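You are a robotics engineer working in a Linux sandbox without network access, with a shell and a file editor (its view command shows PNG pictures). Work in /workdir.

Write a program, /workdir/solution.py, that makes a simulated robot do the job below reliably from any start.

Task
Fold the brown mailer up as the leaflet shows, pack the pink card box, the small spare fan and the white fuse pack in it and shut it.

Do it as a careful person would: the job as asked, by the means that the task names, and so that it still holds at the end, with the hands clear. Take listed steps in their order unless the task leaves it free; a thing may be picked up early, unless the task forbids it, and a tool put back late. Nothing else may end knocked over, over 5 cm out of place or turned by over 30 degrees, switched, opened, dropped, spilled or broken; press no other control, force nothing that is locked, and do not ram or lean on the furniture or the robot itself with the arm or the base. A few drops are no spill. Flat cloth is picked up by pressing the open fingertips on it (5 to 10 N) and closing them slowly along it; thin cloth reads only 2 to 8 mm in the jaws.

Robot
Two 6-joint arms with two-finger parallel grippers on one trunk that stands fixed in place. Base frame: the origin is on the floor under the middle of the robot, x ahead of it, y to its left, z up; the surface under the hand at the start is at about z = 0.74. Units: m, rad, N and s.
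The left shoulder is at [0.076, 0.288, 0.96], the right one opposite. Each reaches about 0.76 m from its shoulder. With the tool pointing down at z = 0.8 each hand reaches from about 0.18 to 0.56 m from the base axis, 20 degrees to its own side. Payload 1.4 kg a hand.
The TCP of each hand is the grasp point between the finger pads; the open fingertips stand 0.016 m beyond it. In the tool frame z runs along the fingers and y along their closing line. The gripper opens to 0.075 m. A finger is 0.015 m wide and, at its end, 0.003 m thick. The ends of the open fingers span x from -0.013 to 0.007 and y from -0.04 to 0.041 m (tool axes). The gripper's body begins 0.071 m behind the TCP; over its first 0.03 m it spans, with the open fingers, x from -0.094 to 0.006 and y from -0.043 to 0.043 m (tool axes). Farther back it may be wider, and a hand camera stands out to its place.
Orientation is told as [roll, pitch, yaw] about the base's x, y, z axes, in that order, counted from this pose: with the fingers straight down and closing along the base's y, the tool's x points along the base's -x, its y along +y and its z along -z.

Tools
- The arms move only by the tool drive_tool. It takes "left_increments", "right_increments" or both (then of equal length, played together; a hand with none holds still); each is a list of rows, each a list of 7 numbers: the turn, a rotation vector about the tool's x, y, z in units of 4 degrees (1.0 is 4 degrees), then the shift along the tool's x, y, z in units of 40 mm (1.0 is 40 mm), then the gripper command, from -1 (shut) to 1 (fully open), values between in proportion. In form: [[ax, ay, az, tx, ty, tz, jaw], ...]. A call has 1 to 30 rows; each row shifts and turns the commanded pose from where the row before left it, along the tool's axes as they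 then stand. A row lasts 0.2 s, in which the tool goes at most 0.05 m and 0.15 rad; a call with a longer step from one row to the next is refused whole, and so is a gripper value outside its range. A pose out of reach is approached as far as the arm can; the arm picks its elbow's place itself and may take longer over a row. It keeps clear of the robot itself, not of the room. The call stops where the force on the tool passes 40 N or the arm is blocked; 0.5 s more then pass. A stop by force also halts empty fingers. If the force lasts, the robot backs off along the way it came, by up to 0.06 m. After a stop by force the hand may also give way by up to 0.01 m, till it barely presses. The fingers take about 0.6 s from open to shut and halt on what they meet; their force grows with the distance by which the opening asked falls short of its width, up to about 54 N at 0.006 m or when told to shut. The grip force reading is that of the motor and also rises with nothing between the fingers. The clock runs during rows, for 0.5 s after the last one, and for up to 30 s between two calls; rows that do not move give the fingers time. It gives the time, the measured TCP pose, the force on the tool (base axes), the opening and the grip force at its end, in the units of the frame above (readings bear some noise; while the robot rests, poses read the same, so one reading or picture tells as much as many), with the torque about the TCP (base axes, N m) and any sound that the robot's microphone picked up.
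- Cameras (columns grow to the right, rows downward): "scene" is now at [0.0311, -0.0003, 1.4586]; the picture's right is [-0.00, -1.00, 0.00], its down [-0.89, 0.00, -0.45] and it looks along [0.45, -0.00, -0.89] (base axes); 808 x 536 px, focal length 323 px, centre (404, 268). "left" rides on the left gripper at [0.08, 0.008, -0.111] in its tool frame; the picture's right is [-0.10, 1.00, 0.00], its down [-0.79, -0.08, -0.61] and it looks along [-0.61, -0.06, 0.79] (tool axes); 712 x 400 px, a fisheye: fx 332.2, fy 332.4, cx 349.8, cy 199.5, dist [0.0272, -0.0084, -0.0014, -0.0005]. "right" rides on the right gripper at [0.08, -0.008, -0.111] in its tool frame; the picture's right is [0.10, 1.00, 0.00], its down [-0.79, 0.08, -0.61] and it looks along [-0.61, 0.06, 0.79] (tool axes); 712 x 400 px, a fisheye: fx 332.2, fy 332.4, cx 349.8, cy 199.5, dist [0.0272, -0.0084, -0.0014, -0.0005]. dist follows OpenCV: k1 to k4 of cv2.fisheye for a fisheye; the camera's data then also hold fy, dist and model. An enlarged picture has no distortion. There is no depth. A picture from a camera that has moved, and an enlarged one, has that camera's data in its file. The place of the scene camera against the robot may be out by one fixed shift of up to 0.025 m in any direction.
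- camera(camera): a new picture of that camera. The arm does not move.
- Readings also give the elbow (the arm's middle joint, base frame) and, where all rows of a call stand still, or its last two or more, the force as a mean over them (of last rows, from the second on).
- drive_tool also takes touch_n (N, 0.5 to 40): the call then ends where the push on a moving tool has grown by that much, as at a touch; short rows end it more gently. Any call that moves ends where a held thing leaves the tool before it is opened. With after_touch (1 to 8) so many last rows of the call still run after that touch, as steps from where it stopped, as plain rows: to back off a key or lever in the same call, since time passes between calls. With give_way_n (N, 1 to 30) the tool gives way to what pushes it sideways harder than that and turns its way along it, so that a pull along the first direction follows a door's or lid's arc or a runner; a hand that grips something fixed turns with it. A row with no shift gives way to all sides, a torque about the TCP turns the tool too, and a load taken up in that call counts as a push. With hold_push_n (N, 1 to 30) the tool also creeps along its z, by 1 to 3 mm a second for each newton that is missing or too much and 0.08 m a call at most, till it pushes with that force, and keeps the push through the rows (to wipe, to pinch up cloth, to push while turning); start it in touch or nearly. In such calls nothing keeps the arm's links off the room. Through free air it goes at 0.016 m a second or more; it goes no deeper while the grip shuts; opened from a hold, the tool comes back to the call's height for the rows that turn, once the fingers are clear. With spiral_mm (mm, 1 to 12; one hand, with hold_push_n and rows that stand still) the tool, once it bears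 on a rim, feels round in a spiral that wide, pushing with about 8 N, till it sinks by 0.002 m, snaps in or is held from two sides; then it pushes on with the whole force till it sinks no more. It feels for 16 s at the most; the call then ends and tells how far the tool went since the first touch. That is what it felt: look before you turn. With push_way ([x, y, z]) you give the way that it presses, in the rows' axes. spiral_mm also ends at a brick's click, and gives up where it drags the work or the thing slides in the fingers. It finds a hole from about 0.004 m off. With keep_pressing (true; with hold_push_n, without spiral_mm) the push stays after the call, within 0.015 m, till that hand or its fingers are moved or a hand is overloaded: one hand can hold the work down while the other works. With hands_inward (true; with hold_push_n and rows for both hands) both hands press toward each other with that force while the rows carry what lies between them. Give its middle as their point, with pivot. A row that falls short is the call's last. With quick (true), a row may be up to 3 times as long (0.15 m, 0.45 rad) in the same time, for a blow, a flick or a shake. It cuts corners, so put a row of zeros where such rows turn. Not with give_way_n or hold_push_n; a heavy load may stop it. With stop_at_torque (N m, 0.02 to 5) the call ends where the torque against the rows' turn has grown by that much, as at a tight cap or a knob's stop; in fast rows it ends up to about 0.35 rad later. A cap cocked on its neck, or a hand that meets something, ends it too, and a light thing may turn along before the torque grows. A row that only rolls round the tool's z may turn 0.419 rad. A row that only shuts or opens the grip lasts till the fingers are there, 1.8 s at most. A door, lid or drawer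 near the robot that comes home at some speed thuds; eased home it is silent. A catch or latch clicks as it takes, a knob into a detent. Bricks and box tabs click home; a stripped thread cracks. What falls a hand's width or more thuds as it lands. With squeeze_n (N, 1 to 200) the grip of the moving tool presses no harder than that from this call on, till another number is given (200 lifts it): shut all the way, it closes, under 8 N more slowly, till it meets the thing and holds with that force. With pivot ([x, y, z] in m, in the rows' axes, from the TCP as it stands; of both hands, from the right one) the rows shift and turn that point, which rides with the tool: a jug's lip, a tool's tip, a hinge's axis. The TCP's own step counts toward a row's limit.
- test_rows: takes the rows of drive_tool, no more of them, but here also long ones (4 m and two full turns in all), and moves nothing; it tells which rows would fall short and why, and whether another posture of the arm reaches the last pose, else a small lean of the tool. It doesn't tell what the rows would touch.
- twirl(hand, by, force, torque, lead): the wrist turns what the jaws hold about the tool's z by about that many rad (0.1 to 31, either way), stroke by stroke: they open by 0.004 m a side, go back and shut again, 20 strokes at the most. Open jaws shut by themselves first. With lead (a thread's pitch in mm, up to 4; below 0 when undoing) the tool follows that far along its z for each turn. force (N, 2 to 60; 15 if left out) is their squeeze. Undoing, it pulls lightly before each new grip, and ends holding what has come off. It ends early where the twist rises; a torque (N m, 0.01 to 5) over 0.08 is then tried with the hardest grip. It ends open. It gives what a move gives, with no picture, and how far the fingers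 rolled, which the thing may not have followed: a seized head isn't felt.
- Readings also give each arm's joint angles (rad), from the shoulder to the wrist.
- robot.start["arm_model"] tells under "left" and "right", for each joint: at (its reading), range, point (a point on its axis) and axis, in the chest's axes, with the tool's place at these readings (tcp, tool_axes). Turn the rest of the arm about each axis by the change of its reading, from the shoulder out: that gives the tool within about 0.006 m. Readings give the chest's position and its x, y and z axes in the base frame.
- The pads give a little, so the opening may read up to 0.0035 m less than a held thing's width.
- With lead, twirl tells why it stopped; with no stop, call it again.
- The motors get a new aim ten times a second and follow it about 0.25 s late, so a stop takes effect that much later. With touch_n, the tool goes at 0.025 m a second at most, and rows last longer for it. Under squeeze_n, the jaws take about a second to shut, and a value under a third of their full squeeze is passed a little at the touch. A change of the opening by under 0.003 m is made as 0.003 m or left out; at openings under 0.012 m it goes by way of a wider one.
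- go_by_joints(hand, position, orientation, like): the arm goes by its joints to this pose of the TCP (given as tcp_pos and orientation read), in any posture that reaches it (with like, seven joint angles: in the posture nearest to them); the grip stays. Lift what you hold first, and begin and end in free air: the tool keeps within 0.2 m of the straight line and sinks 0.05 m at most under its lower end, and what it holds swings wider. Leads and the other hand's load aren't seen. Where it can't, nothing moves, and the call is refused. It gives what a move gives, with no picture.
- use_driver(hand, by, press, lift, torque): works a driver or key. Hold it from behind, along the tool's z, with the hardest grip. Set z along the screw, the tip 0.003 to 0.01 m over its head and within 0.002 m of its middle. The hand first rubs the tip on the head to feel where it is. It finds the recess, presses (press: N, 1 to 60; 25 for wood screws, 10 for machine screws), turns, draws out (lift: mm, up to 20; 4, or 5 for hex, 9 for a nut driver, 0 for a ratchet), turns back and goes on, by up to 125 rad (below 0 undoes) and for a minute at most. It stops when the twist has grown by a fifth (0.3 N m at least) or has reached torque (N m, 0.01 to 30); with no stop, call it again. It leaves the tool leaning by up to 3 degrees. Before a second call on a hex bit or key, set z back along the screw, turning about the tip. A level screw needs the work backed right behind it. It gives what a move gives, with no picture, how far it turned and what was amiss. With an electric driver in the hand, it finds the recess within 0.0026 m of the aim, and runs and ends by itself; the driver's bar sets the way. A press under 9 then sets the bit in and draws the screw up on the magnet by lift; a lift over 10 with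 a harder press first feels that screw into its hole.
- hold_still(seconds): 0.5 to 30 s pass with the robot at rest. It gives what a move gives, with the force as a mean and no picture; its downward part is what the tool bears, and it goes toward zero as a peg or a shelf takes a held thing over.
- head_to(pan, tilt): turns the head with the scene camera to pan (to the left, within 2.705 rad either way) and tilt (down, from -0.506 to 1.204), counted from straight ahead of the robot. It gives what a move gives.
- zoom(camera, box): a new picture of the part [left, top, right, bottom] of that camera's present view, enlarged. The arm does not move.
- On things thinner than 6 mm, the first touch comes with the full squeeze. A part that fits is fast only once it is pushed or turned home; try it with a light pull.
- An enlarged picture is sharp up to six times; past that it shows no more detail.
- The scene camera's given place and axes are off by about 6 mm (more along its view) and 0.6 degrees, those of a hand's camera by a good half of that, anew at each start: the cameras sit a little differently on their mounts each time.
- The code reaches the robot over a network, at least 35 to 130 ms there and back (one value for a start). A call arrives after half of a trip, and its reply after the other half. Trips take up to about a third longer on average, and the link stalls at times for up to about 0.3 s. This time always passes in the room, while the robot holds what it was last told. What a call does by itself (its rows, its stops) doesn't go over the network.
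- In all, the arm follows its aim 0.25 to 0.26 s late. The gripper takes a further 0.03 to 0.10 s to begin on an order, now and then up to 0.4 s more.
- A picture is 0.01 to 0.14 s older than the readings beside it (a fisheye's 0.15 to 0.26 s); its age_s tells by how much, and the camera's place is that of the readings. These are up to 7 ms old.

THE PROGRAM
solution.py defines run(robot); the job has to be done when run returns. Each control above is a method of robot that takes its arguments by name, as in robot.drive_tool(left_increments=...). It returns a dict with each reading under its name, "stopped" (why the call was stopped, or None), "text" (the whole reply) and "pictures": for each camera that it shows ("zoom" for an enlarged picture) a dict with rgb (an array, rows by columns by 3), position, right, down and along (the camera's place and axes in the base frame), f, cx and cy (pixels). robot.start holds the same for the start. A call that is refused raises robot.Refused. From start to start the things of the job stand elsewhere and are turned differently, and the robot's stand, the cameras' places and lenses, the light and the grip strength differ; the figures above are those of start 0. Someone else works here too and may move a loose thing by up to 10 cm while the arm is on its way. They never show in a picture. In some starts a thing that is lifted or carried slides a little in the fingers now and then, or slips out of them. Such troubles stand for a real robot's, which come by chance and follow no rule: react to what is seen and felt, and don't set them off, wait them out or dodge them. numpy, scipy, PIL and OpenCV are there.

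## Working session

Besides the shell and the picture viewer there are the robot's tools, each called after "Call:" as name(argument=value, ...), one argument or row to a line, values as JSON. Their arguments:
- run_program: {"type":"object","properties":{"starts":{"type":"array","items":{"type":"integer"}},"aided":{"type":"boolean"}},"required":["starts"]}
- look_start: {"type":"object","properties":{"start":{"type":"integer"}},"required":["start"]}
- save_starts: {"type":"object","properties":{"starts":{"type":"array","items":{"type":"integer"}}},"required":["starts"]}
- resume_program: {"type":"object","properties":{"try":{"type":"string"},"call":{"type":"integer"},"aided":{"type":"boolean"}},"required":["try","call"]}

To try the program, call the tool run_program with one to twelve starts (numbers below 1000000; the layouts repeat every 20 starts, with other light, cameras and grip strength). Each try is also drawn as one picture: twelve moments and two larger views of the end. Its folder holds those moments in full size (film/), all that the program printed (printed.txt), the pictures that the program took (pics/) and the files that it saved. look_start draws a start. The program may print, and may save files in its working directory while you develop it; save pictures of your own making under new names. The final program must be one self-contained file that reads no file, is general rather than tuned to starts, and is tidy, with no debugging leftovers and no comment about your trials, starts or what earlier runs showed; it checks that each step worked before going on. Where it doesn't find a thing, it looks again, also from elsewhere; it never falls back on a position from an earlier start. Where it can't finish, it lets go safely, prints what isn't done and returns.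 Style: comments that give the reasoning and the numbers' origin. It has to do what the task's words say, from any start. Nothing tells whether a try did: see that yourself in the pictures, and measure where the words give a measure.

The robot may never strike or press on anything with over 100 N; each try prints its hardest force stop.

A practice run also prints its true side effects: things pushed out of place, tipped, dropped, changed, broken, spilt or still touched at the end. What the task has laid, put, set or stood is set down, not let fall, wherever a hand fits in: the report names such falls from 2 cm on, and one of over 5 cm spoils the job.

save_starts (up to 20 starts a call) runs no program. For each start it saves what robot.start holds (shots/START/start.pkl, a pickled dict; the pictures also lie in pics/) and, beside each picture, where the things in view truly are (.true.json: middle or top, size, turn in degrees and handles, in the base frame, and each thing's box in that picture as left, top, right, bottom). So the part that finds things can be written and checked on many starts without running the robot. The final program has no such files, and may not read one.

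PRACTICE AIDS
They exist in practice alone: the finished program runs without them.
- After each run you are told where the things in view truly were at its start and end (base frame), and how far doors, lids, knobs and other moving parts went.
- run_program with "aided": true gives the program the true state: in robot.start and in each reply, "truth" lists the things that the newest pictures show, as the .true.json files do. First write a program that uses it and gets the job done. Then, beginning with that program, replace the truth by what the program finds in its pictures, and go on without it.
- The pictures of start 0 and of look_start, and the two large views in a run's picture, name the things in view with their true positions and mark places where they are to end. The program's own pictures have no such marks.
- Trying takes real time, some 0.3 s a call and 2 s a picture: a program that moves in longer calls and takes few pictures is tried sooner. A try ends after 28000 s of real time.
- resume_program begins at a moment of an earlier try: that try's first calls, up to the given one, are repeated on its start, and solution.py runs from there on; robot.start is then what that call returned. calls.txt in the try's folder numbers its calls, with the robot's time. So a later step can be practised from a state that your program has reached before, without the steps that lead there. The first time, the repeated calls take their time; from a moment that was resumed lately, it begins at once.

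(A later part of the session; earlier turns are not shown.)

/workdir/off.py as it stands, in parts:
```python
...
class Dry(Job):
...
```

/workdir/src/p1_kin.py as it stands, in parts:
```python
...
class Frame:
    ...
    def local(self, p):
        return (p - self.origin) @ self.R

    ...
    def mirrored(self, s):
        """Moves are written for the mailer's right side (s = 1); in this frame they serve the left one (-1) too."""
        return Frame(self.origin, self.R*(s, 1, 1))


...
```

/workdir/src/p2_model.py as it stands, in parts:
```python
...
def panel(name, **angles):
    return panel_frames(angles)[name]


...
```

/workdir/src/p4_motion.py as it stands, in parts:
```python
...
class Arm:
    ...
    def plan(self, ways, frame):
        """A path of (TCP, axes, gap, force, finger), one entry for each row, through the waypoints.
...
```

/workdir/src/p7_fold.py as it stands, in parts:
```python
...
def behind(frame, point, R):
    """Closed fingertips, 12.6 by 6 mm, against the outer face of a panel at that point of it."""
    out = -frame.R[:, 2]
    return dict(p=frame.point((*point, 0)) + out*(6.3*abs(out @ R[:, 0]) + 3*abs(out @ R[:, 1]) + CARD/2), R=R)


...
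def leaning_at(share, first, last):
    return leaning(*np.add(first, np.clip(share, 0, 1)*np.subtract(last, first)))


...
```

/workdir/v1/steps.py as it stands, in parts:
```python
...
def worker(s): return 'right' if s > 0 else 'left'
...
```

```bash
cd /workdir; grep -v -e '   search' -e '   fit' runs/062_start1/log.txt | sed -n '/== 2/,$p' | grep -v -e sweep -e lags | cut -c1-180 | head -120
```

```text
== 2 fold the front wall
   seen #52 wrong109 n312 x=555(+3.5~0.1) y=-90(-2.3~0.1) yaw=70(+0.4~0.0)
   stroke [555.5 -90.3  70.4] -> [509.3 -53.1  20.4] [ 73.  209.3] [-133.2  -53.3]
   seen #53 wrong115 n194 x=556(+3.5~0.1) y=-90(-2.3~0.1) yaw=70(+0.4~0.0)
   seen #54 wrong14860 n16 x=502(+24.8~0.5) y=-49(-13.3~0.5) yaw=21(-12.2~0.2)
   seen #56 wrong80 n215 x=480(+2.5~0.1) y=-38(-1.8~0.1) yaw=33(-0.2~0.0)
335 slid x=477 y=-36 yaw=33
   stroke [479.5 -37.8  32.8] -> [399.5 -11.2 -42.2] [133.2  53.3] [  60 -115]
   seen #57 wrong88 n186 x=480(+2.5~0.1) y=-38(-1.8~0.1) yaw=33(-0.2~0.0)
   seen #58 wrong12644 n10 x=398(-6.2~0.7) y=-9(+30.0~0.9) yaw=-43(-22.3~0.3)
   seen #60 wrong103 n257 x=406(+2.3~0.2) y=-41(-2.0~0.1) yaw=-21(-0.4~0.0)
398 slid x=404 y=-39 yaw=-21
   stroke [406.3 -41.  -21.4] -> [391.8  10.5 -71.4] [-73.  209.3] [133.2 -53.3]
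   seen #61 wrong102 n237 x=406(+2.2~0.2) y=-41(-2.1~0.1) yaw=-21(-0.3~0.1)
   seen #62 wrong15343 n14 x=397(+73.7~0.6) y=-29(-36.1~0.6) yaw=-25(+19.2~0.2)
   seen #64 wrong0 n212 x=326(+2.6~0.1) y=5(-1.5~0.2) yaw=-44(-0.2~0.1)
458 slid x=323 y=7 yaw=-44
   stroke [325.6   5.5 -44.2] -> [374.8  37.3 -76.2] [-73.  209.3] [101 119]
   seen #65 wrong0 n188 x=326(+2.6~0.1) y=5(-1.5~0.2) yaw=-44(-0.1~0.1)
   seen #66 wrong60 n211 x=325(+3.0~0.1) y=2(-1.7~0.2) yaw=-44(-0.4~0.0)
517 slid y=4
   stroke [325.    2.3 -44.4] -> [358.9  -1.4 -76.4] [-73.  209.3] [101 119]
   seen #67 wrong0 n188 x=325(+3.0~0.1) y=2(-1.8~0.2) yaw=-44(-0.4~0.1)
   seen #68 wrong60 n213 x=325(+2.2~0.1) y=-2(-0.9~0.2) yaw=-46(+0.3~0.0)
572 slid y=-1 yaw=-46
   stroke [325.2  -1.9 -45.7] -> [363.6 -63.2 -77.7] [-73.  209.3] [101 119]
   seen #69 wrong0 n187 x=325(+2.3~0.1) y=-2(-1.0~0.2) yaw=-46(+0.2~0.1)
   seen #70 wrong60 n221 x=322(+2.6~0.1) y=-8(-1.5~0.2) yaw=-49(-0.1~0.0)
629 slid x=319 y=-6 yaw=-49
   stroke [321.6  -7.5 -49.1] -> [418.6  -4.9 -81.1] [-131.7  175. ] [133.2 -53.3]
   seen #71 wrong0 n190 x=322(+2.7~0.2) y=-7(-1.5~0.2) yaw=-49(-0.1~0.1)
   seen #72 wrong73 n222 x=326(+2.1~0.1) y=-6(-1.2~0.1) yaw=-47(-0.0~0.0)
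686 slid x=324 yaw=-47
   stroke [326.1  -6.2 -47. ] -> [420.7  -7.1 -79. ] [-131.7  175. ] [133.2 -53.3]
   seen #73 wrong0 n177 x=326(+2.1~0.2) y=-6(-1.3~0.2) yaw=-47(-0.0~0.1)
   seen #74 wrong78 n213 x=327(+2.7~0.1) y=-6(-1.2~0.1) yaw=-47(+0.2~0.0)
742 slid 
   stroke [326.7  -6.2 -46.8] -> [358.   18.7 -78.8] [-73.  209.3] [101 119]
   seen #75 wrong0 n199 x=327(+2.7~0.1) y=-6(-1.3~0.2) yaw=-47(+0.2~0.1)
   seen #76 wrong60 n222 x=327(+2.1~0.1) y=-11(-1.6~0.2) yaw=-48(-0.5~0.0)
797 slid y=-9
   stroke [327.1 -10.6 -48.5] -> [401.6   8.3 -80.5] [-131.7  175. ] [133.2 -53.3]
   seen #77 wrong0 n185 x=327(+2.2~0.1) y=-11(-1.7~0.2) yaw=-48(-0.5~0.1)
   seen #78 wrong64 n214 x=324(+3.0~0.1) y=7(-1.1~0.2) yaw=-50(+0.1~0.0)
845 slid x=321 y=8 yaw=-50
   stroke [324.    6.9 -49.9] -> [404.8 -10.4 -81.9] [-131.7  175. ] [133.2 -53.3]
   seen #79 wrong0 n187 x=324(+3.0~0.2) y=7(-1.2~0.2) yaw=-50(+0.1~0.1)
   seen #80 wrong60 n211 x=316(+2.9~0.1) y=2(-1.5~0.2) yaw=-49(+0.0~0.0)
893 slid x=313 y=4
   stroke [315.9   2.5 -49. ] -> [382.3  -4.8 -67. ] [-73.  209.3] [133.2 -53.3]
   seen #81 wrong0 n161 x=316(+3.0~0.2) y=3(-1.5~0.3) yaw=-49(+0.0~0.1)
   seen #82 wrong60 n205 x=312(+2.3~0.1) y=-4(-1.3~0.2) yaw=-47(-0.0~0.1)
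940 slid x=310 y=-3 yaw=-47
   stroke [312.3  -4.3 -47. ] -> [390.2 -33.6 -65. ] [-73.  209.3] [133.2 -53.3]
   seen #83 wrong0 n157 x=312(+2.4~0.2) y=-4(-1.5~0.2) yaw=-47(+0.0~0.1)
   seen #84 wrong60 n209 x=316(+2.2~0.1) y=-7(-1.3~0.2) yaw=-48(-0.0~0.0)
989 slid x=314 y=-6
   stroke [316.2  -7.3 -48. ] -> [362.1  18.7 -80. ] [-73.  209.3] [101 119]
   seen #85 wrong0 n186 x=316(+2.2~0.1) y=-7(-1.3~0.2) yaw=-48(-0.0~0.1)
   seen #86 wrong60 n205 x=313(+2.5~0.1) y=-12(-0.9~0.2) yaw=-49(-0.1~0.1)
1052 slid x=311 y=-11 yaw=-49
1052 TROUBLE the blank could not be slid to the edge of the table l[-429,239,216] g0.0 F[-1,-2,-1] r[284,-372,209] g0.0 F[-2,-1,-1] 
['do:1833', 'fold_front:1338', 'slide_blank:1188']
== 2 fold the front wall
   seen #87 wrong0 n209 x=314(+2.5~0.1) y=-12(-0.9~0.2) yaw=-49(-0.1~0.1)
   stroke [313.5 -11.9 -49.1] -> [390.2 -33.2 -67.1] [-73.  209.3] [133.2 -53.3]
   seen #88 wrong0 n160 x=314(+2.5~0.2) y=-12(-0.9~0.3) yaw=-49(-0.1~0.1)
   seen #89 wrong60 n199 x=309(+2.3~0.1) y=-16(-1.3~0.2) yaw=-47(-0.3~0.1)
1108 slid x=307 y=-15 yaw=-47
   stroke [309.3 -16.3 -47.3] -> [402.4  20.1 -65.3] [-73.  209.3] [133.2 -53.3]
   seen #90 wrong0 n151 x=309(+2.4~0.2) y=-16(-1.3~0.3) yaw=-47(-0.3~0.1)
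   seen #91 wrong60 n198 x=327(+2.5~0.1) y=-8(-1.4~0.2) yaw=-41(-0.5~0.0)
1158 slid x=324 y=-7 yaw=-41
   stroke [326.5  -8.4 -41.5] -> [372.9  15.2 -73.5] [-73.  209.3] [101 119]
   seen #92 wrong0 n175 x=327(+2.5~0.1) y=-8(-1.4~0.2) yaw=-41(-0.5~0.1)
   seen #93 wrong60 n224 x=338(+3.0~0.1) y=-7(-1.7~0.1) yaw=-49(+0.2~0.0)
1222 slid x=335 y=-5 yaw=-49
   stroke [338.   -6.7 -48.8] -> [413.4  16.  -80.8] [-131.7  175. ] [133.2 -53.3]
   seen #94 wrong0 n192 x=338(+3.0~0.1) y=-7(-1.6~0.2) yaw=-49(+0.2~0.1)
   seen #95 wrong85 n231 x=350(+2.2~0.1) y=17(-1.6~0.1) yaw=-57(+0.3~0.0)
1278 slid x=348 y=19 yaw=-57
   stroke [350.2  17.4 -56.7] -> [428.5   0.  -87. ] [-101  119] [133.2 -53.3]
   seen #96 wrong0 n138 x=350(+2.3~0.1) y=17(-1.7~0.2) yaw=-57(+0.3~0.1)
   seen #97 wrong96 n244 x=363(+3.1~0.1) y=18(-1.2~0.1) yaw=-61(-0.1~0.0)
1325 slid x=360 yaw=-61
   stroke [363.1  17.8 -61.1] -> [428.5   0.  -87. ] [-101  119] [133.2 -53.3]
   seen #98 wrong11 n163 x=363(+3.1~0.1) y=18(-1.2~0.2) yaw=-61(-0.2~0.1)
   seen #99 wrong96 n245 x=372(+2.9~0.1) y=20(-2.0~0.1) yaw=-63(-0.1~0.0)
1371 slid x=369 y=22 yaw=-63
   stroke [371.9  20.  -63.1] -> [428.5   0.  -87. ] [-101  119] [133.2 -53.3]
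   seen #100 wrong5 n165 x=372(+2.9~0.1) y=20(-2.0~0.2) yaw=-63(-0.2~0.0)
   seen #101 wrong97 n252 x=380(+2.8~0.1) y=20(-1.4~0.1) yaw=-67(-0.5~0.0)
1419 slid x=377 yaw=-66
   stroke [379.8  19.6 -66.5] -> [428.5   0.  -87. ] [-101  119] [133.2 -53.3]
   seen #102 wrong9 n165 x=380(+2.9~0.1) y=20(-1.4~0.1) yaw=-67(-0.5~0.0)
   seen #103 wrong143 n256 x=390(+3.2~0.1) y=19(-1.3~0.1) yaw=-70(+0.1~0.0)
1464 slid x=387 y=20 yaw=-70
   stroke [390.2  18.7 -69.9] -> [428.5   0.  -87. ] [-101  119] [133.2 -53.3]
   seen #104 wrong78 n175 x=390(+3.2~0.1) y=19(-1.3~0.1) yaw=-70(+0.0~0.0)
   seen #105 wrong92 n263 x=405(+3.1~0.1) y=17(-2.0~0.1) yaw=-77(-0.2~0.0)
1516 slid x=402 yaw=-77
   stroke [405.1  17.  -77.2] -> [428.5   0.  -87. ] [-101  119] [133.2 -53.3]
   seen #106 wrong83 n188 x=405(+3.1~0.1) y=17(-2.0~0.1) yaw=-77(-0.2~0.0)
   seen #107 wrong94 n250 x=415(+2.5~0.1) y=15(-1.5~0.1) yaw=-82(-0.2~0.0)
1554 slid x=413 y=17 yaw=-82
   seen #108 wrong0 n107 x=416(+2.6~0.2) y=15(-1.7~0.2) yaw=-82(-0.2~0.1)
1585 front 75 r[49,-77,45] g75.0 F[-2,7,-3] x=415 front=59
1592 front top r[48,-15,35] g75.0 F[-2,9,-5] 
1626 front feL=-1 front=82 feR=-1
   seen #109 wrong93 n293 x=418(+2.6~0.1) y=14(-1.6~0.1) yaw=-81(+0.0~0.0)
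   seen #110 wrong42 n212 x=417(+2.4~0.1) y=14(-1.6~0.1) yaw=-81(+0.0~0.0)
1637 pinched wall l[-55,-49,31] g2.1 F[1,2,-3] yaw=-80 front=90
MARK s3 1638.2
== 3 crease the back wall
1642 carried l[-55,-51,32] g2.1 F[0,3,-1] x=395 y=-13 yaw=-105
   held [ 398.9  -13.6 -105.1]
   seen #111 wrong44 n242 x=398(+2.5~0.1) y=-15(-1.9~0.1) yaw=-105(+0.0~0.0) back=-0(-0.3~0.4) lid=1(+1.3~0.5)
1660 base up l[-57,6,119] g2.1 F[2,9,3] x=420 y=-19 z=45 tilt=58 back=58 outerR=2 front=43
   seen #112 wrong37 n248 x=401(+2.6~0.1) y=-14(-2.1~0.2) yaw=-104(-0.0~0.0) back=24(-3.6~1.2) lid=8(+7.3~1.9)
MARK s4 1685.0
```

```bash
cd /workdir && grep -e lags -e stroke -e slid runs/062_start1/log.txt | cut -c1-120 | awk '{printf "%s%s", $0, (/slid/ ? "\n" : " | ")}' | sed 's/  */ /g' | cut -c1-250; ls runs/062_start1/ runs/062_start1/pics | head -30
```

```text
 stroke [555.5 -90.3 70.4] -> [509.3 -53.1 20.4] [ 73. 209.3] [-133.2 -53.3] | lags [-5.7 -1.6 0. ] [-3.1 5.8 0. ] | lags [-4. -2.6 0. ] [0.4 0.8 0. ] | 335 slid x=477 y=-36 yaw=33
 stroke [479.5 -37.8 32.8] -> [399.5 -11.2 -42.2] [133.2 53.3] [ 60 -115] | lags [3.6 2.6 0. ] [-3.8 1.7 0. ] | lags [4.2 3. 0. ] [0.3 1.6 0. ] | 398 slid x=404 y=-39 yaw=-21
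 stroke [406.3 -41. -21.4] -> [391.8 10.5 -71.4] [-73. 209.3] [133.2 -53.3] | lags [-9.9 3.4 -0. ] [-0.5 0.2 0. ] | lags [-4. 2.4 0. ] [ 0.7 -0.7 0. ] | 458 slid x=323 y=7 yaw=-44
 stroke [325.6 5.5 -44.2] -> [374.8 37.3 -76.2] [-73. 209.3] [101 119] | lags [-12.5 7.2 0. ] [ 0.2 -10.9 0. ] | lags [-3.7 3.9 0. ] [-2.4 1.1 0. ] | 517 slid y=4
 stroke [325. 2.3 -44.4] -> [358.9 -1.4 -76.4] [-73. 209.3] [101 119] | lags [-10.7 8.1 0. ] [ -3.6 -10.7 0. ] | lags [-7.4 6.9 -0. ] [-1.8 2.6 0. ] | 572 slid y=-1 yaw=-46
 stroke [325.2 -1.9 -45.7] -> [363.6 -63.2 -77.7] [-73. 209.3] [101 119] | lags [-5.4 11.5 -0. ] [-5. -9.3 0. ] | lags [-1.2 5.6 0. ] [-2.4 1.2 0. ] | 629 slid x=319 y=-6 yaw=-49
 stroke [321.6 -7.5 -49.1] -> [418.6 -4.9 -81.1] [-131.7 175. ] [133.2 -53.3] | lags [-13.7 3.2 0. ] [14.7 2.5 0. ] | lags [-4.2 1.4 0. ] [13.9 2.9 0. ] | 686 slid x=324 yaw=-47
 stroke [326.1 -6.2 -47. ] -> [420.7 -7.1 -79. ] [-131.7 175. ] [133.2 -53.3] | lags [-14.6 7.9 0. ] [12.8 -3.6 0. ] | lags [-5.6 3.1 0. ] [10.5 -1.7 0. ] | 742 slid 
 stroke [326.7 -6.2 -46.8] -> [358. 18.7 -78.8] [-73. 209.3] [101 119] | lags [-11.2 6.8 0. ] [ -3.5 -10.5 0. ] | lags [-8.4 5.8 -0. ] [-1.2 1.5 0. ] | 797 slid y=-9
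 stroke [327.1 -10.6 -48.5] -> [401.6 8.3 -80.5] [-131.7 175. ] [133.2 -53.3] | lags [-15.6 3.1 0. ] [-4.3 -7.7 -0. ] | lags [-4.6 1.2 0. ] [-4.3 -7.7 -0. ] | 845 slid x=321 y=8 yaw=-50
 stroke [324. 6.9 -49.9] -> [404.8 -10.4 -81.9] [-131.7 175. ] [133.2 -53.3] | lags [-14.4 4.2 0. ] [-10.4 -12.1 -0. ] | lags [-5.2 1.7 0. ] [-5.3 -2.3 0. ] | 893 slid x=313 y=4
 stroke [315.9 2.5 -49. ] -> [382.3 -4.8 -67. ] [-73. 209.3] [133.2 -53.3] | lags [-13.2 3.2 0. ] [14.4 -5.4 0. ] | lags [-5.8 2.3 0. ] [3.7 0.1 0. ] | 940 slid x=310 y=-3 yaw=-47
 stroke [312.3 -4.3 -47. ] -> [390.2 -33.6 -65. ] [-73. 209.3] [133.2 -53.3] | lags [-10.3 3.4 0. ] [ 6.7 -2.1 0. ] | lags [-10.4 3.6 -0. ] [ 4.1 -1.2 0. ] | 989 slid x=314 y=-6
 stroke [316.2 -7.3 -48. ] -> [362.1 18.7 -80. ] [-73. 209.3] [101 119] | lags [-12.4 5.4 0. ] [ 0.8 -12. 0. ] | lags [-5.7 2.3 0. ] [-1.8 2. 0. ] | 1052 slid x=311 y=-11 yaw=-49
1052 TROUBLE the blank could not be slid to the edge of the table l[-429,239,216] g0.0 F[-1,-2,-1] r[284,-372,209] g0.0 
['do:1833', 'fold_front:1338', 'slide_blank:1188']
 stroke [313.5 -11.9 -49.1] -> [390.2 -33.2 -67.1] [-73. 209.3] [133.2 -53.3] | lags [-5.1 -0.4 -0. ] [ 4. -1.8 0. ] | lags [-6.4 0.7 0. ] [-2.1 -0.2 0. ] | 1108 slid x=307 y=-15 yaw=-47
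 stroke [309.3 -16.3 -47.3] -> [402.4 20.1 -65.3] [-73. 209.3] [133.2 -53.3] | lags [-9.6 0.3 0. ] [ 0.6 -1.5 -0. ] | lags [-7.5 -0.3 0. ] [-1.4 -1.6 -0. ] | 1158 slid x=324 y=-7 yaw=-41
 stroke [326.5 -8.4 -41.5] -> [372.9 15.2 -73.5] [-73. 209.3] [101 119] | lags [-7.1 1.4 0. ] [ 1.3 -9.6 0. ] | lags [-8.1 1.8 -0. ] [-1.9 2.1 0. ] | 1222 slid x=335 y=-5 yaw=-49
 stroke [338. -6.7 -48.8] -> [413.4 16. -80.8] [-131.7 175. ] [133.2 -53.3] | lags [-8. -0. 0.] [ 1.2 -3.5 0. ] | lags [-9.8 0.7 -0. ] [ 1.2 -4.6 0. ] | 1278 slid x=348 y=19 yaw=-57
 stroke [350.2 17.4 -56.7] -> [428.5 0. -87. ] [-101 119] [133.2 -53.3] | lags [-9.7 1.7 0. ] [-12.6 -12.6 -0. ] | lags [-13.3 3.7 -0. ] [3.3 2.7 0. ] | 1325 slid x=360 yaw=-61
 stroke [363.1 17.8 -61.1] -> [428.5 0. -87. ] [-101 119] [133.2 -53.3] | lags [-10.3 2.6 0. ] [-10.8 -10.1 -0. ] | lags [-12.7 3.2 -0. ] [ 1.1 -0.4 0. ] | 1371 slid x=369 y=22 yaw=-63
 stroke [371.9 20. -63.1] -> [428.5 0. -87. ] [-101 119] [133.2 -53.3] | lags [-10.7 2.5 -0. ] [-1.8 -2.4 0. ] | lags [-11.2 3.1 -0. ] [-1.7 -2.6 0. ] | 1419 slid x=377 yaw=-66
 stroke [379.8 19.6 -66.5] -> [428.5 0. -87. ] [-101 119] [133.2 -53.3] | lags [-10.5 2. 0. ] [-0.5 -2.2 0. ] | lags [-10.8 2.4 -0. ] [-0.3 -1.4 0. ] | 1464 slid x=387 y=20 yaw=-70
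 stroke [390.2 18.7 -69.9] -> [428.5 0. -87. ] [-101 119] [133.2 -53.3] | lags [-8.2 2.7 0. ] [ 1.7 -2.3 0. ] | lags [-9.2 3.4 -0. ] [ 1.8 -0.1 0. ] | 1516 slid x=402 yaw=-77
 stroke [405.1 17. -77.2] -> [428.5 0. -87. ] [-101 119] [133.2 -53.3] | lags [-6.4 2. 0. ] [ 1.4 -3.2 0. ] | lags [-10.8 3.6 -0. ] [ 0.4 -1. 0. ] | 1554 slid x=413 y=17 yaw=-82
runs/062_start1/:
calls.txt
ck_earsR.pkl
ck_s1.pkl
ck_s2.pkl
ck_s3.pkl
ck_s4.pkl
ck_s5.pkl
ck_s6.pkl
film
film.png
log.txt
pics
printed.txt
solution.py
truth.pkl

runs/062_start1/pics:
000_left.json
000_left.png
000_right.json
000_right.png
000_scene.json
000_scene.png
002_scene.json
002_scene.png
008_scene.json
008_scene.png
009_scene.json
009_scene.png
```

```bash
cd /workdir && grep -v -e '   search' -e '   fit' runs/062_start1/log.txt | sed -n '/== 4/,$p' | grep -v -e sweep | cut -c1-180 | head -64
```

```text
== 4 fold the back wall
1689 carried l[-57,-51,32] g2.1 F[-1,3,0] x=404 y=26 z=2 yaw=-130 tilt=1 back=26 front=90
   held [ 406.4   24.  -130.3]
   seen #113 wrong0 n266 x=407(+2.6~0.2) y=25(-1.5~0.2) yaw=-130(-0.2~0.1) back=24(-1.5~1.0) lid=3(+3.1~1.5)
   seen #114 wrong0 n225 x=408(+2.9~0.2) y=24(-1.4~0.2) yaw=-130(-0.0~0.1) back=26(+0.1~1.1) lid=2(+1.5~1.6)
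1705 pinched lid r[57,162,60] g2.1 F[0,-4,-1] front=69
1732 held r[61,-17,91] g2.1 F[-4,-1,-14] lid=-51 beL=-38 beR=-38 outerR=0
   seen #115 wrong647 n164 x=408(+2.4~0.2) y=25(-0.6~0.2) yaw=-130(-0.6~0.1) back=87(+0.4~0.4) lid=-16(-0.8~0.6)
MARK s5 1755.1
== 5 fold the right side
1759 carried l[-56,-51,32] g2.1 F[1,5,0] x=460 y=42 yaw=-99 lid=-17 beL=-18 back=82 beR=-18 front=91
   held [464.   39.7 -99.6]
   seen #116 wrong238 n223 x=464(+3.6~0.1) y=41(-1.3~0.1) yaw=-100(-0.5~0.0) back=83(+0.8~0.5) lid=-18(-1.0~1.1)
1779 back_earR top x=462 back=71 beR=141 front=87
   seen #117 wrong42 n246 x=465(+2.7~0.1) y=41(-2.2~0.1) yaw=-99(+0.3~0.0) back=72(+1.1~0.4) lid=-18(-0.8~1.0) beR=82(-0.1~0.6)
1816 front_earR top beR=82 feR=154
   seen #118 wrong0 n244 x=464(+3.5~0.1) y=41(-2.0~0.1) yaw=-99(+0.4~0.0) back=72(+0.9~0.4) lid=-17(-0.7~1.0) feR=90(+0.0~12.0)
MARK earsR 1835.3
1851 pinched ear r[84,33,41] g2.7 F[0,-1,-2] beR=90 feR=90
   seen #119 wrong0 n244 x=464(+3.4~0.1) y=41(-1.7~0.1) yaw=-99(-0.5~0.0) back=87(+0.2~0.4) lid=-16(+0.9~0.8)
   seen #120 wrong557 n128 x=463(+2.3~0.1) y=45(+0.0~0.2) yaw=-98(-1.0~0.1) outerR=23(+7.9~0.3)
1888 side up y=45 yaw=-97 back=82 outerR=87 innerR=5 topR=6
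1890 roll 50 outerR=90 innerR=12 topR=39
1893 roll 90 topR=74
1896 roll 130 innerR=40 topR=82
1898 roll 160 innerR=70 topR=87
1901 squeeze 14 r[82,4,16] g14.6 F[1,-2,0] innerR=103 topR=70
1904 squeeze 20 r[85,3,15] g8.6 F[0,0,1] innerR=111
1905 press 14 r[87,2,13] g8.6 F[0,0,-16] 
1907 press 18 r[88,1,13] g8.6 F[1,-1,-21] 
1908 press 22 r[90,0,11] g8.6 F[0,0,-23] 
1909 press 26 r[92,-3,6] g8.6 F[-2,1,-26] 
1910 press 30 r[94,-2,6] g8.6 F[2,-1,-30] 
   seen #121 wrong60 n201 x=463(+2.4~0.1) y=45(-0.3~0.1) yaw=-98(-0.7~0.1) back=83(+0.3~0.4) lid=-18(-0.6~0.9) outerR=50(-39.6~0.2)
1925 TROUBLE the side wall did not click into its slot l[-56,-55,29] g2.1 F[-1,-1,-13] r[543,-174,212] g25.6 F[1,-1,1] innerR=65
['do:1833', '<lambda>:1805', 'fold_side:1535', 'roll_side:1503']
== 5 fold the right side
   seen #122 wrong331 n247 x=464(+3.3~0.1) y=44(-0.9~0.1) yaw=-98(-0.8~0.0)
   seen #123 wrong45 n208 x=464(+3.3~0.1) y=44(-0.9~0.1) yaw=-98(-0.8~0.1)
1948 pinched wall l[-56,-49,30] g2.2 F[1,-1,-1] front=90
1951 carried l[-55,-51,32] g2.1 F[1,5,-1] x=460 y=42 z=2 yaw=-99 beL=-16 back=80
   held [464.4  40.4 -99.4]
   seen #124 wrong0 n194 x=464(+4.1~0.1) y=40(-1.7~0.1) yaw=-100(-0.7~0.1) back=80(+0.1~0.4) lid=-19(-1.2~1.0)
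MARK earsR 1954.0
   seen #125 wrong0 n212 x=465(+3.0~0.1) y=41(-1.0~0.1) yaw=-99(+0.1~0.1) outerR=50(-1.2~0.2)
1972 side up x=462 z=0 beR=82 outerR=55 front=87 topR=47
1975 roll 50 beR=85 outerR=72
1978 roll 90 innerR=74 topR=40
1980 roll 130 back=84 beR=118 outerR=90 innerR=104 topR=13 feR=92
1982 roll 160 outerR=92 front=85 innerR=106 feR=117
   NOTE stopped in row 8 (right hand): the held thing left the tool; the commanded pose is now the measured one
1989 squeeze 14 r[84,1,31] g8.8 F[-3,4,-6] beR=90 outerR=90 front=87 innerR=113 topR=67 feR=90
1991 press 14 r[86,0,29] g8.8 F[-2,4,-24] 
1992 press 18 r[87,-1,25] g9.0 F[-3,4,-27] innerR=104 topR=76
   NOTE heard: click
1993 press 22 r[89,-3,21] g9.1 F[-1,2,-29] back=87 innerR=100 topR=81
   seen #126 wrong0 n202 x=466(+2.6~0.1) y=42(-1.2~0.1) yaw=-99(-0.8~0.1) back=88(-0.0~0.4) lid=-17(+0.5~0.9) outerR=88(-1.5~0.2)
MARK s6 2008.6
== 6 fold the left side
   seen #127 wrong0 n197 x=466(+2.6~0.1) y=42(-1.2~0.1) yaw=-99(-0.8~0.0)
   seen #128 wrong0 n95 x=465(+2.4~0.1) y=42(-1.2~0.2) yaw=-99(-0.9~0.1)
2022 pinched wall r[85,-1,30] g8.6 F[-3,3,0] 
2037 carried r[85,0,30] g8.6 F[1,-1,-1] x=457 y=-56 yaw=-81 back=88
   held [457.7 -57.5 -80.4]
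```

View /workdir/runs/062_start7/film.png

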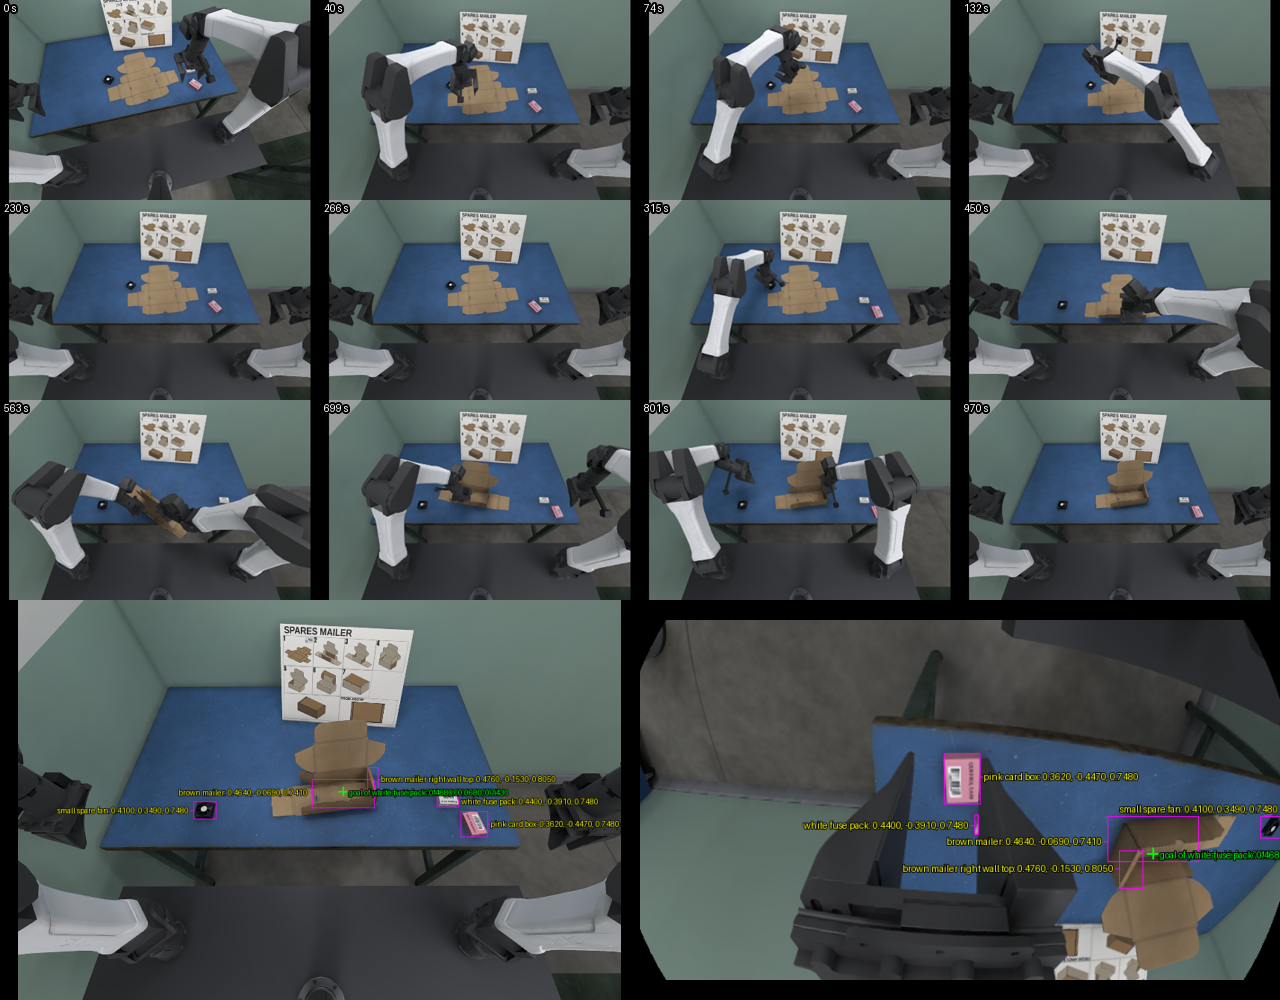

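```bash
cd /workdir && grep -v -e '   search' -e '   fit' runs/062_start1/log.txt | sed -n '/^2037/,$p' | cut -c1-180 | head -9; grep -n "def ear" -A22 v1/steps.py | cut -c1-220; ls v1
```

```text
2037 carried r[85,0,30] g8.6 F[1,-1,-1] x=457 y=-56 yaw=-81 back=88
   held [457.7 -57.5 -80.4]
   seen #129 wrong220 n182 x=459(+2.1~0.1) y=-58(-1.7~0.1) yaw=-81(+0.0~0.1) back=89(+0.3~0.4) lid=-18(+0.3~1.0)
2057 back_earL top x=472 y=-66 yaw=-88
   seen #130 wrong110 n197 x=472(+1.9~0.1) y=-68(-1.6~0.1) yaw=-87(+0.1~0.1) back=89(+1.4~0.4) lid=-18(-1.8~0.9) beL=-14(+1.3~0.6)
2076 TROUBLE an ear does not stay folded l[-547,-208,187] g0.0 F[1,-2,1] r[85,-2,28] g8.7 F[-2,0,-15] x=470
['do:1833', '<lambda>:1806', 'fold_side:1531', 'fold_ear:1451']
== 6 fold the left side
   seen #131 wrong50 n245 x=463(+2.2~0.1) y=-57(-1.5~0.1) yaw=-82(-0.5~0.0)
chk0.py
dev.py
exp.py
kin.py
model.py
motion.py
pack.py
plan0.py
steps.py
```

```bash
cd /workdir && grep -n "ear" v1/steps.py | cut -c1-260; grep -n "def " v1/steps.py | cut -c1-150
```

```text
48:    """follow the arc at(a) from stop to stop; the push along it is learnt from the lag"""
70:EARS = {'bear': ((6, 60, 60), (-36, 60, 88)), 'fear': ((-25, 48, 75), (16, 50, 25))}
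71:def fold_ear(b, s, box, ear, ang, top=156, hold=5):
72:    h = worker(s); sv = 1 if ear == 'bear' else -1
74:        R = lean_tool(*[np.interp(a, (0, 160), k) for k in zip(*EARS[ear])])
75:        Q, t = frames({**ang, ear+'R': a})[ear+'R']; n = -Q[:, 2]
78:    g = at(-32 if ear == 'bear' else -18)
80:    b.move(box, {h: [at(a, 1) for a in np.linspace(-12, top, 18)]}); b.rep(ear+' top', h, frame=box); b.wait(hold); b.rep('held')
82:    b.move(box, {h: [at(a) for a in np.linspace(top-10, 60, 8)]+[dict(by=-70*g['R'][:, 2]+[0, 0, 30])]}); b.rep(ear)
103:    h = worker(s); b.sounds.clear()
135:    def at(a): return dict(p=mirror(s, on(dict(back=a, bearR=90), 'bearR', 85+30, 51.5+32)), R=rx(rad(a-75))@side_tool(s, 0, 15), step=6)
2:def worker(s): return 'right' if s > 0 else 'left'
3:def holder(s): return 'left' if s > 0 else 'right'
4:def fold_front(b, box, top=146):
8:    def at(a, k=1):
15:def grip_R(s, lean=40): return axes((s*sind(lean), 0, -cosd(lean)), x=(-s, 0, 0))
16:def front_grip(s, lean, tilt=0, z=0):
19:def take_front(b, box, s, lean=40):
22:def lean_tool(az, tilt, roll, s=1):
25:def carry(b, s, box, to, lean=40):
27:def crease_back(b, box, lean, top=64):
30:    def at(a, F=0):
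37:def lid_grip(back, lid=0):
40:def let_go(b, h, back=80):
42:def held_box(b, s):
47:def sweep(b, h, frame, at, stops, force, most, extra=lambda a: np.zeros(3), f=0, tag=''):
49:    def way(a): d = at(a+.5)['p']-at(a-.5)['p']; return d/np.linalg.norm(d)
56:def fold_back(b, a0, lean, top=160):
60:    def lid(a): return np.interp(a, (25, 60, 95, 160), (0, -5, -8, -62))
61:    def at(a): return lid_grip(a, lid(a))
62:    def extra(a): return -np.interp(a, (25, 55), (0, 4))*vec(0, cosd(a), sind(a))
67:def mirror(s, p): return vec(s*p[0], p[1], p[2])
68:def press_down(b, s, lean, tilt=5):
71:def fold_ear(b, s, box, ear, ang, top=156, hold=5):
73:    def at(a, F=0):
83:def side_tool(s, lean, pitch=22):
85:def roll_side(b, s, hold):
87:    def upper(outer, total, r=37):
95:    def at(total):
102:def seat_tab(b, s, box):
104:    def rep(t): b.rep(f"{t} {b.reply[h+'_gripper_force']}", h, frame=box)
116:    def __init__(self, b, lean):
119:    def box(self): return held_box(self.b, 1)
120:    def set_down(self, box):
123:    def __init__(self, b, s, box):
128:    def box(self):
131:    def carry(self, to):
134:def right_back_wall(b, s, box, back):
135:    def at(a): return dict(p=mirror(s, on(dict(back=a, bearR=90), 'bearR', 85+30, 51.5+32)), R=rx(rad(a-75))@side_tool(s, 0, 15), step=6)
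140:def flip(s, R): return R if s > 0 else np.diag([-1., 1, 1])@R@np.diag([1., -1, 1])
141:def tuck_grip(s, lid, tuck, slant=30, side=1):
144:def ridge_grip(s, lid, tuck, slant=32):
150:def fold_wing(b, s, box, lid, top=156):
152:    def at(a):
161:def crease_tuck(b, s, box, lid, top=124):
163:    def at(l, t, F): return dict(tuck_grip(s, l, t, 60), F=F, step=8)
172:def shut_lid(b, s, box, lid, tuck):
174:    def at(l, t, on_lid, on_tuck): return dict(ridge_grip(s, l, t), F=-on_lid*vec(0, cosd(l), sind(l))-on_tuck*vec(0, cosd(l+t), sind(l+t)))
183:    def press(l, line, gap, F):
```

```bash
cd /workdir && sed -n 20,26p v1/steps.py; sed -n 67,83p v1/steps.py; sed -n 120,133p v1/steps.py; cat > t_.py <<'E'
from off import *
c=Dry(7); c.mailer=dict(x=460,y=-60,yaw=-81,front=88,back=89,lid=-18,back_earL=-15)
for s in (1,-1):
    box=c.box.mirrored(s); hand=worker(s)
    for a in (-32,0,60,157):
        frame=panel('back_earR',front=85,back=89,back_earR=a)
        w=behind(frame,(120,76.5),leaning_at(a/160,(6,60,60),(-36,60,88)))
        p,R,*_=c.arms[hand].plan([dict(w,n=1)],box)[-1]
        print(s,a,w['p'],c.box.local(p+16*R[:,2]),(c.box.R.T@R).round(2).tolist(),np.linalg.det(R))
E
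python3 t_.py
```

```text
    g = front_grip(s, lean)
    b.move(box, {holder(s): [dict(p=g['p']-g['R'][:, 2]*75, R=g['R'], gap=45, joints=True), dict(g, step=10), dict(gap=-5, n=5)]})
def lean_tool(az, tilt, roll, s=1):
    R = rz(rad(az))@ry(rad(tilt))@np.diag([1., -1, -1])@rz(rad(roll))
    return R if s > 0 else np.diag([-1., 1, 1])@R@np.diag([1., -1, 1])
def carry(b, s, box, to, lean=40):
    b.move(box, {holder(s): [dict(front_grip(s, lean, 15, 25), F=(0, 0, 0), step=8), dict(front_grip(s, lean, 15, 25), frame=to, step=12), dict(front_grip(s, lean), frame=to, step=5)]})
def mirror(s, p): return vec(s*p[0], p[1], p[2])
def press_down(b, s, lean, tilt=5):
    b.move(held_box(b, s), {holder(s): [dict(front_grip(s, lean, tilt), F=(0, 0, -12))]}); return held_box(b, s)
EARS = {'bear': ((6, 60, 60), (-36, 60, 88)), 'fear': ((-25, 48, 75), (16, 50, 25))}
def fold_ear(b, s, box, ear, ang, top=156, hold=5):
    h = worker(s); sv = 1 if ear == 'bear' else -1
    def at(a, F=0):
        R = lean_tool(*[np.interp(a, (0, 160), k) for k in zip(*EARS[ear])])
        Q, t = frames({**ang, ear+'R': a})[ear+'R']; n = -Q[:, 2]
        p = Q@[85+35, sv*(51.5+25), 0]+t+n*(6.3*abs(n@R[:, 0])+3*abs(n@R[:, 1])+CARD/2)
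        return dict(p=mirror(s, p), R=R if s > 0 else np.diag([-1., 1, 1])@R@np.diag([1., -1, 1]), F=mirror(s, -F*n), step=6)
    g = at(-32 if ear == 'bear' else -18)
    b.move(box, {h: [dict(p=g['p']-60*g['R'][:, 2], R=g['R'], gap=0, joints=True), g]})
    b.move(box, {h: [at(a, 1) for a in np.linspace(-12, top, 18)]}); b.rep(ear+' top', h, frame=box); b.wait(hold); b.rep('held')
    g = at(60)
    b.move(box, {h: [at(a) for a in np.linspace(top-10, 60, 8)]+[dict(by=-70*g['R'][:, 2]+[0, 0, 30])]}); b.rep(ear)
def side_tool(s, lean, pitch=22):
    def set_down(self, box):
        self.b.move(box, {self.hand: [dict(self.down, step=6), dict(F=(0, 0, -12))]}); return self.box()
class SideHold(FrontHold):
    def __init__(self, b, s, box):
        self.b, self.s, self.hand = b, s, worker(s); R = side_tool(s, 0); p = vec(85*s, 0, 30)
        self.down = dict(p=p, R=R); self.tipped = dict(p=p+[0, 0, 12], R=ry(rad(13*s))@R)
        b.move(box, {self.hand: [dict(p=p+[0, -20, 55], R=R, gap=36, joints=True), dict(self.down, step=10), dict(gap=-5, n=5)]})
        self.v = box.local(b.arms[self.hand].tip())[1]
    def box(self):
        arm = self.b.arms[self.hand]; n = -arm.actual()[1][:, 1]; u = vec(n[0], n[1], 0)/np.hypot(n[0], n[1]); v = np.cross((0, 0, 1), u)
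        o = arm.tip()-85.2*self.s*u-self.v*v; o[2] = TABLE; return Frame(o, np.c_[u, v, (0, 0, 1)])
    def carry(self, to):
        up = dict(p=self.down['p']+[0, 0, 12], R=self.down['R'])
        self.b.move(self.box(), {self.hand: [dict(up, F=(0, 0, 0), step=6), dict(up, frame=to, step=12)]}); return self.set_down(to)
1 -32 [110.6  77.1  26. ] [110.6  77.1  26. ] [[0.34, -0.38, -0.86], [-0.84, -0.54, -0.09], [-0.43, 0.75, -0.5]] 0.9999999999999996
1 0 [120.   60.2  26.3] [120.   60.2  26.3] [[0.34, -0.38, -0.86], [-0.84, -0.54, -0.09], [-0.43, 0.75, -0.5]] 0.9999999999999996
1 60 [107.8  24.7  26.9] [107.8  24.7  26.9] [[0.0, -0.52, -0.85], [-0.96, -0.25, 0.15], [-0.29, 0.82, -0.5]] 0.9999999999999997
1 157 [55.1 32.7 26.7] [55.1 32.7 26.7] [[-0.56, -0.43, -0.71], [-0.83, 0.25, 0.5], [-0.04, 0.87, -0.5]] 0.9999999999999997
-1 -32 [110.6  77.1  26. ] [-110.6   77.1   26. ] [[-0.34, -0.38, 0.86], [-0.84, 0.54, -0.09], [-0.43, -0.75, -0.5]] 0.9999999999999998
-1 0 [120.   60.2  26.3] [-120.    60.2   26.3] [[-0.34, -0.38, 0.86], [-0.84, 0.54, -0.09], [-0.43, -0.75, -0.5]] 0.9999999999999998
-1 60 [107.8  24.7  26.9] [-107.8   24.7   26.9] [[-0.0, -0.52, 0.85], [-0.96, 0.25, 0.15], [-0.29, -0.82, -0.5]] 1.0000000000000002
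-1 157 [55.1 32.7 26.7] [-55.1  32.7  26.7] [[0.56, -0.43, 0.71], [-0.83, -0.25, 0.5], [-0.04, -0.87, -0.5]] 1.0
```

```bash
cd /workdir && ls runs/062_start1/film runs/062_start7/film; grep -n "" runs/062_start7/calls.txt | sed -n 318,334p | cut -c1-150
```

```text
runs/062_start1/film:
00_0s.png
01_59s.png
02_146s.png
03_252s.png
04_398s.png
05_543s.png
06_752s.png
07_1042s.png
08_1444s.png
09_1699s.png
10_1988s.png
11_2226s.png

runs/062_start7/film:
00_0s.png
01_40s.png
02_74s.png
03_132s.png
04_230s.png
05_266s.png
06_315s.png
07_450s.png
08_563s.png
09_699s.png
10_801s.png
11_970s.png
318:318 834.5 s drive_tool
319:319 836.1 s drive_tool
320:320 843.1 s drive_tool
321:321 843.1 s zoom
322:322 849.8 s drive_tool
323:323 849.9 s zoom
324:324 854.0 s drive_tool
325:325 855.8 s drive_tool
326:326 855.9 s zoom
327:327 858.1 s drive_tool
328:328 864.9 s drive_tool
329:329 868.1 s drive_tool
330:330 874.8 s drive_tool
331:331 876.2 s drive_tool
332:332 881.7 s hold_still
333:333 886.4 s drive_tool
334:334 893.1 s drive_tool
```

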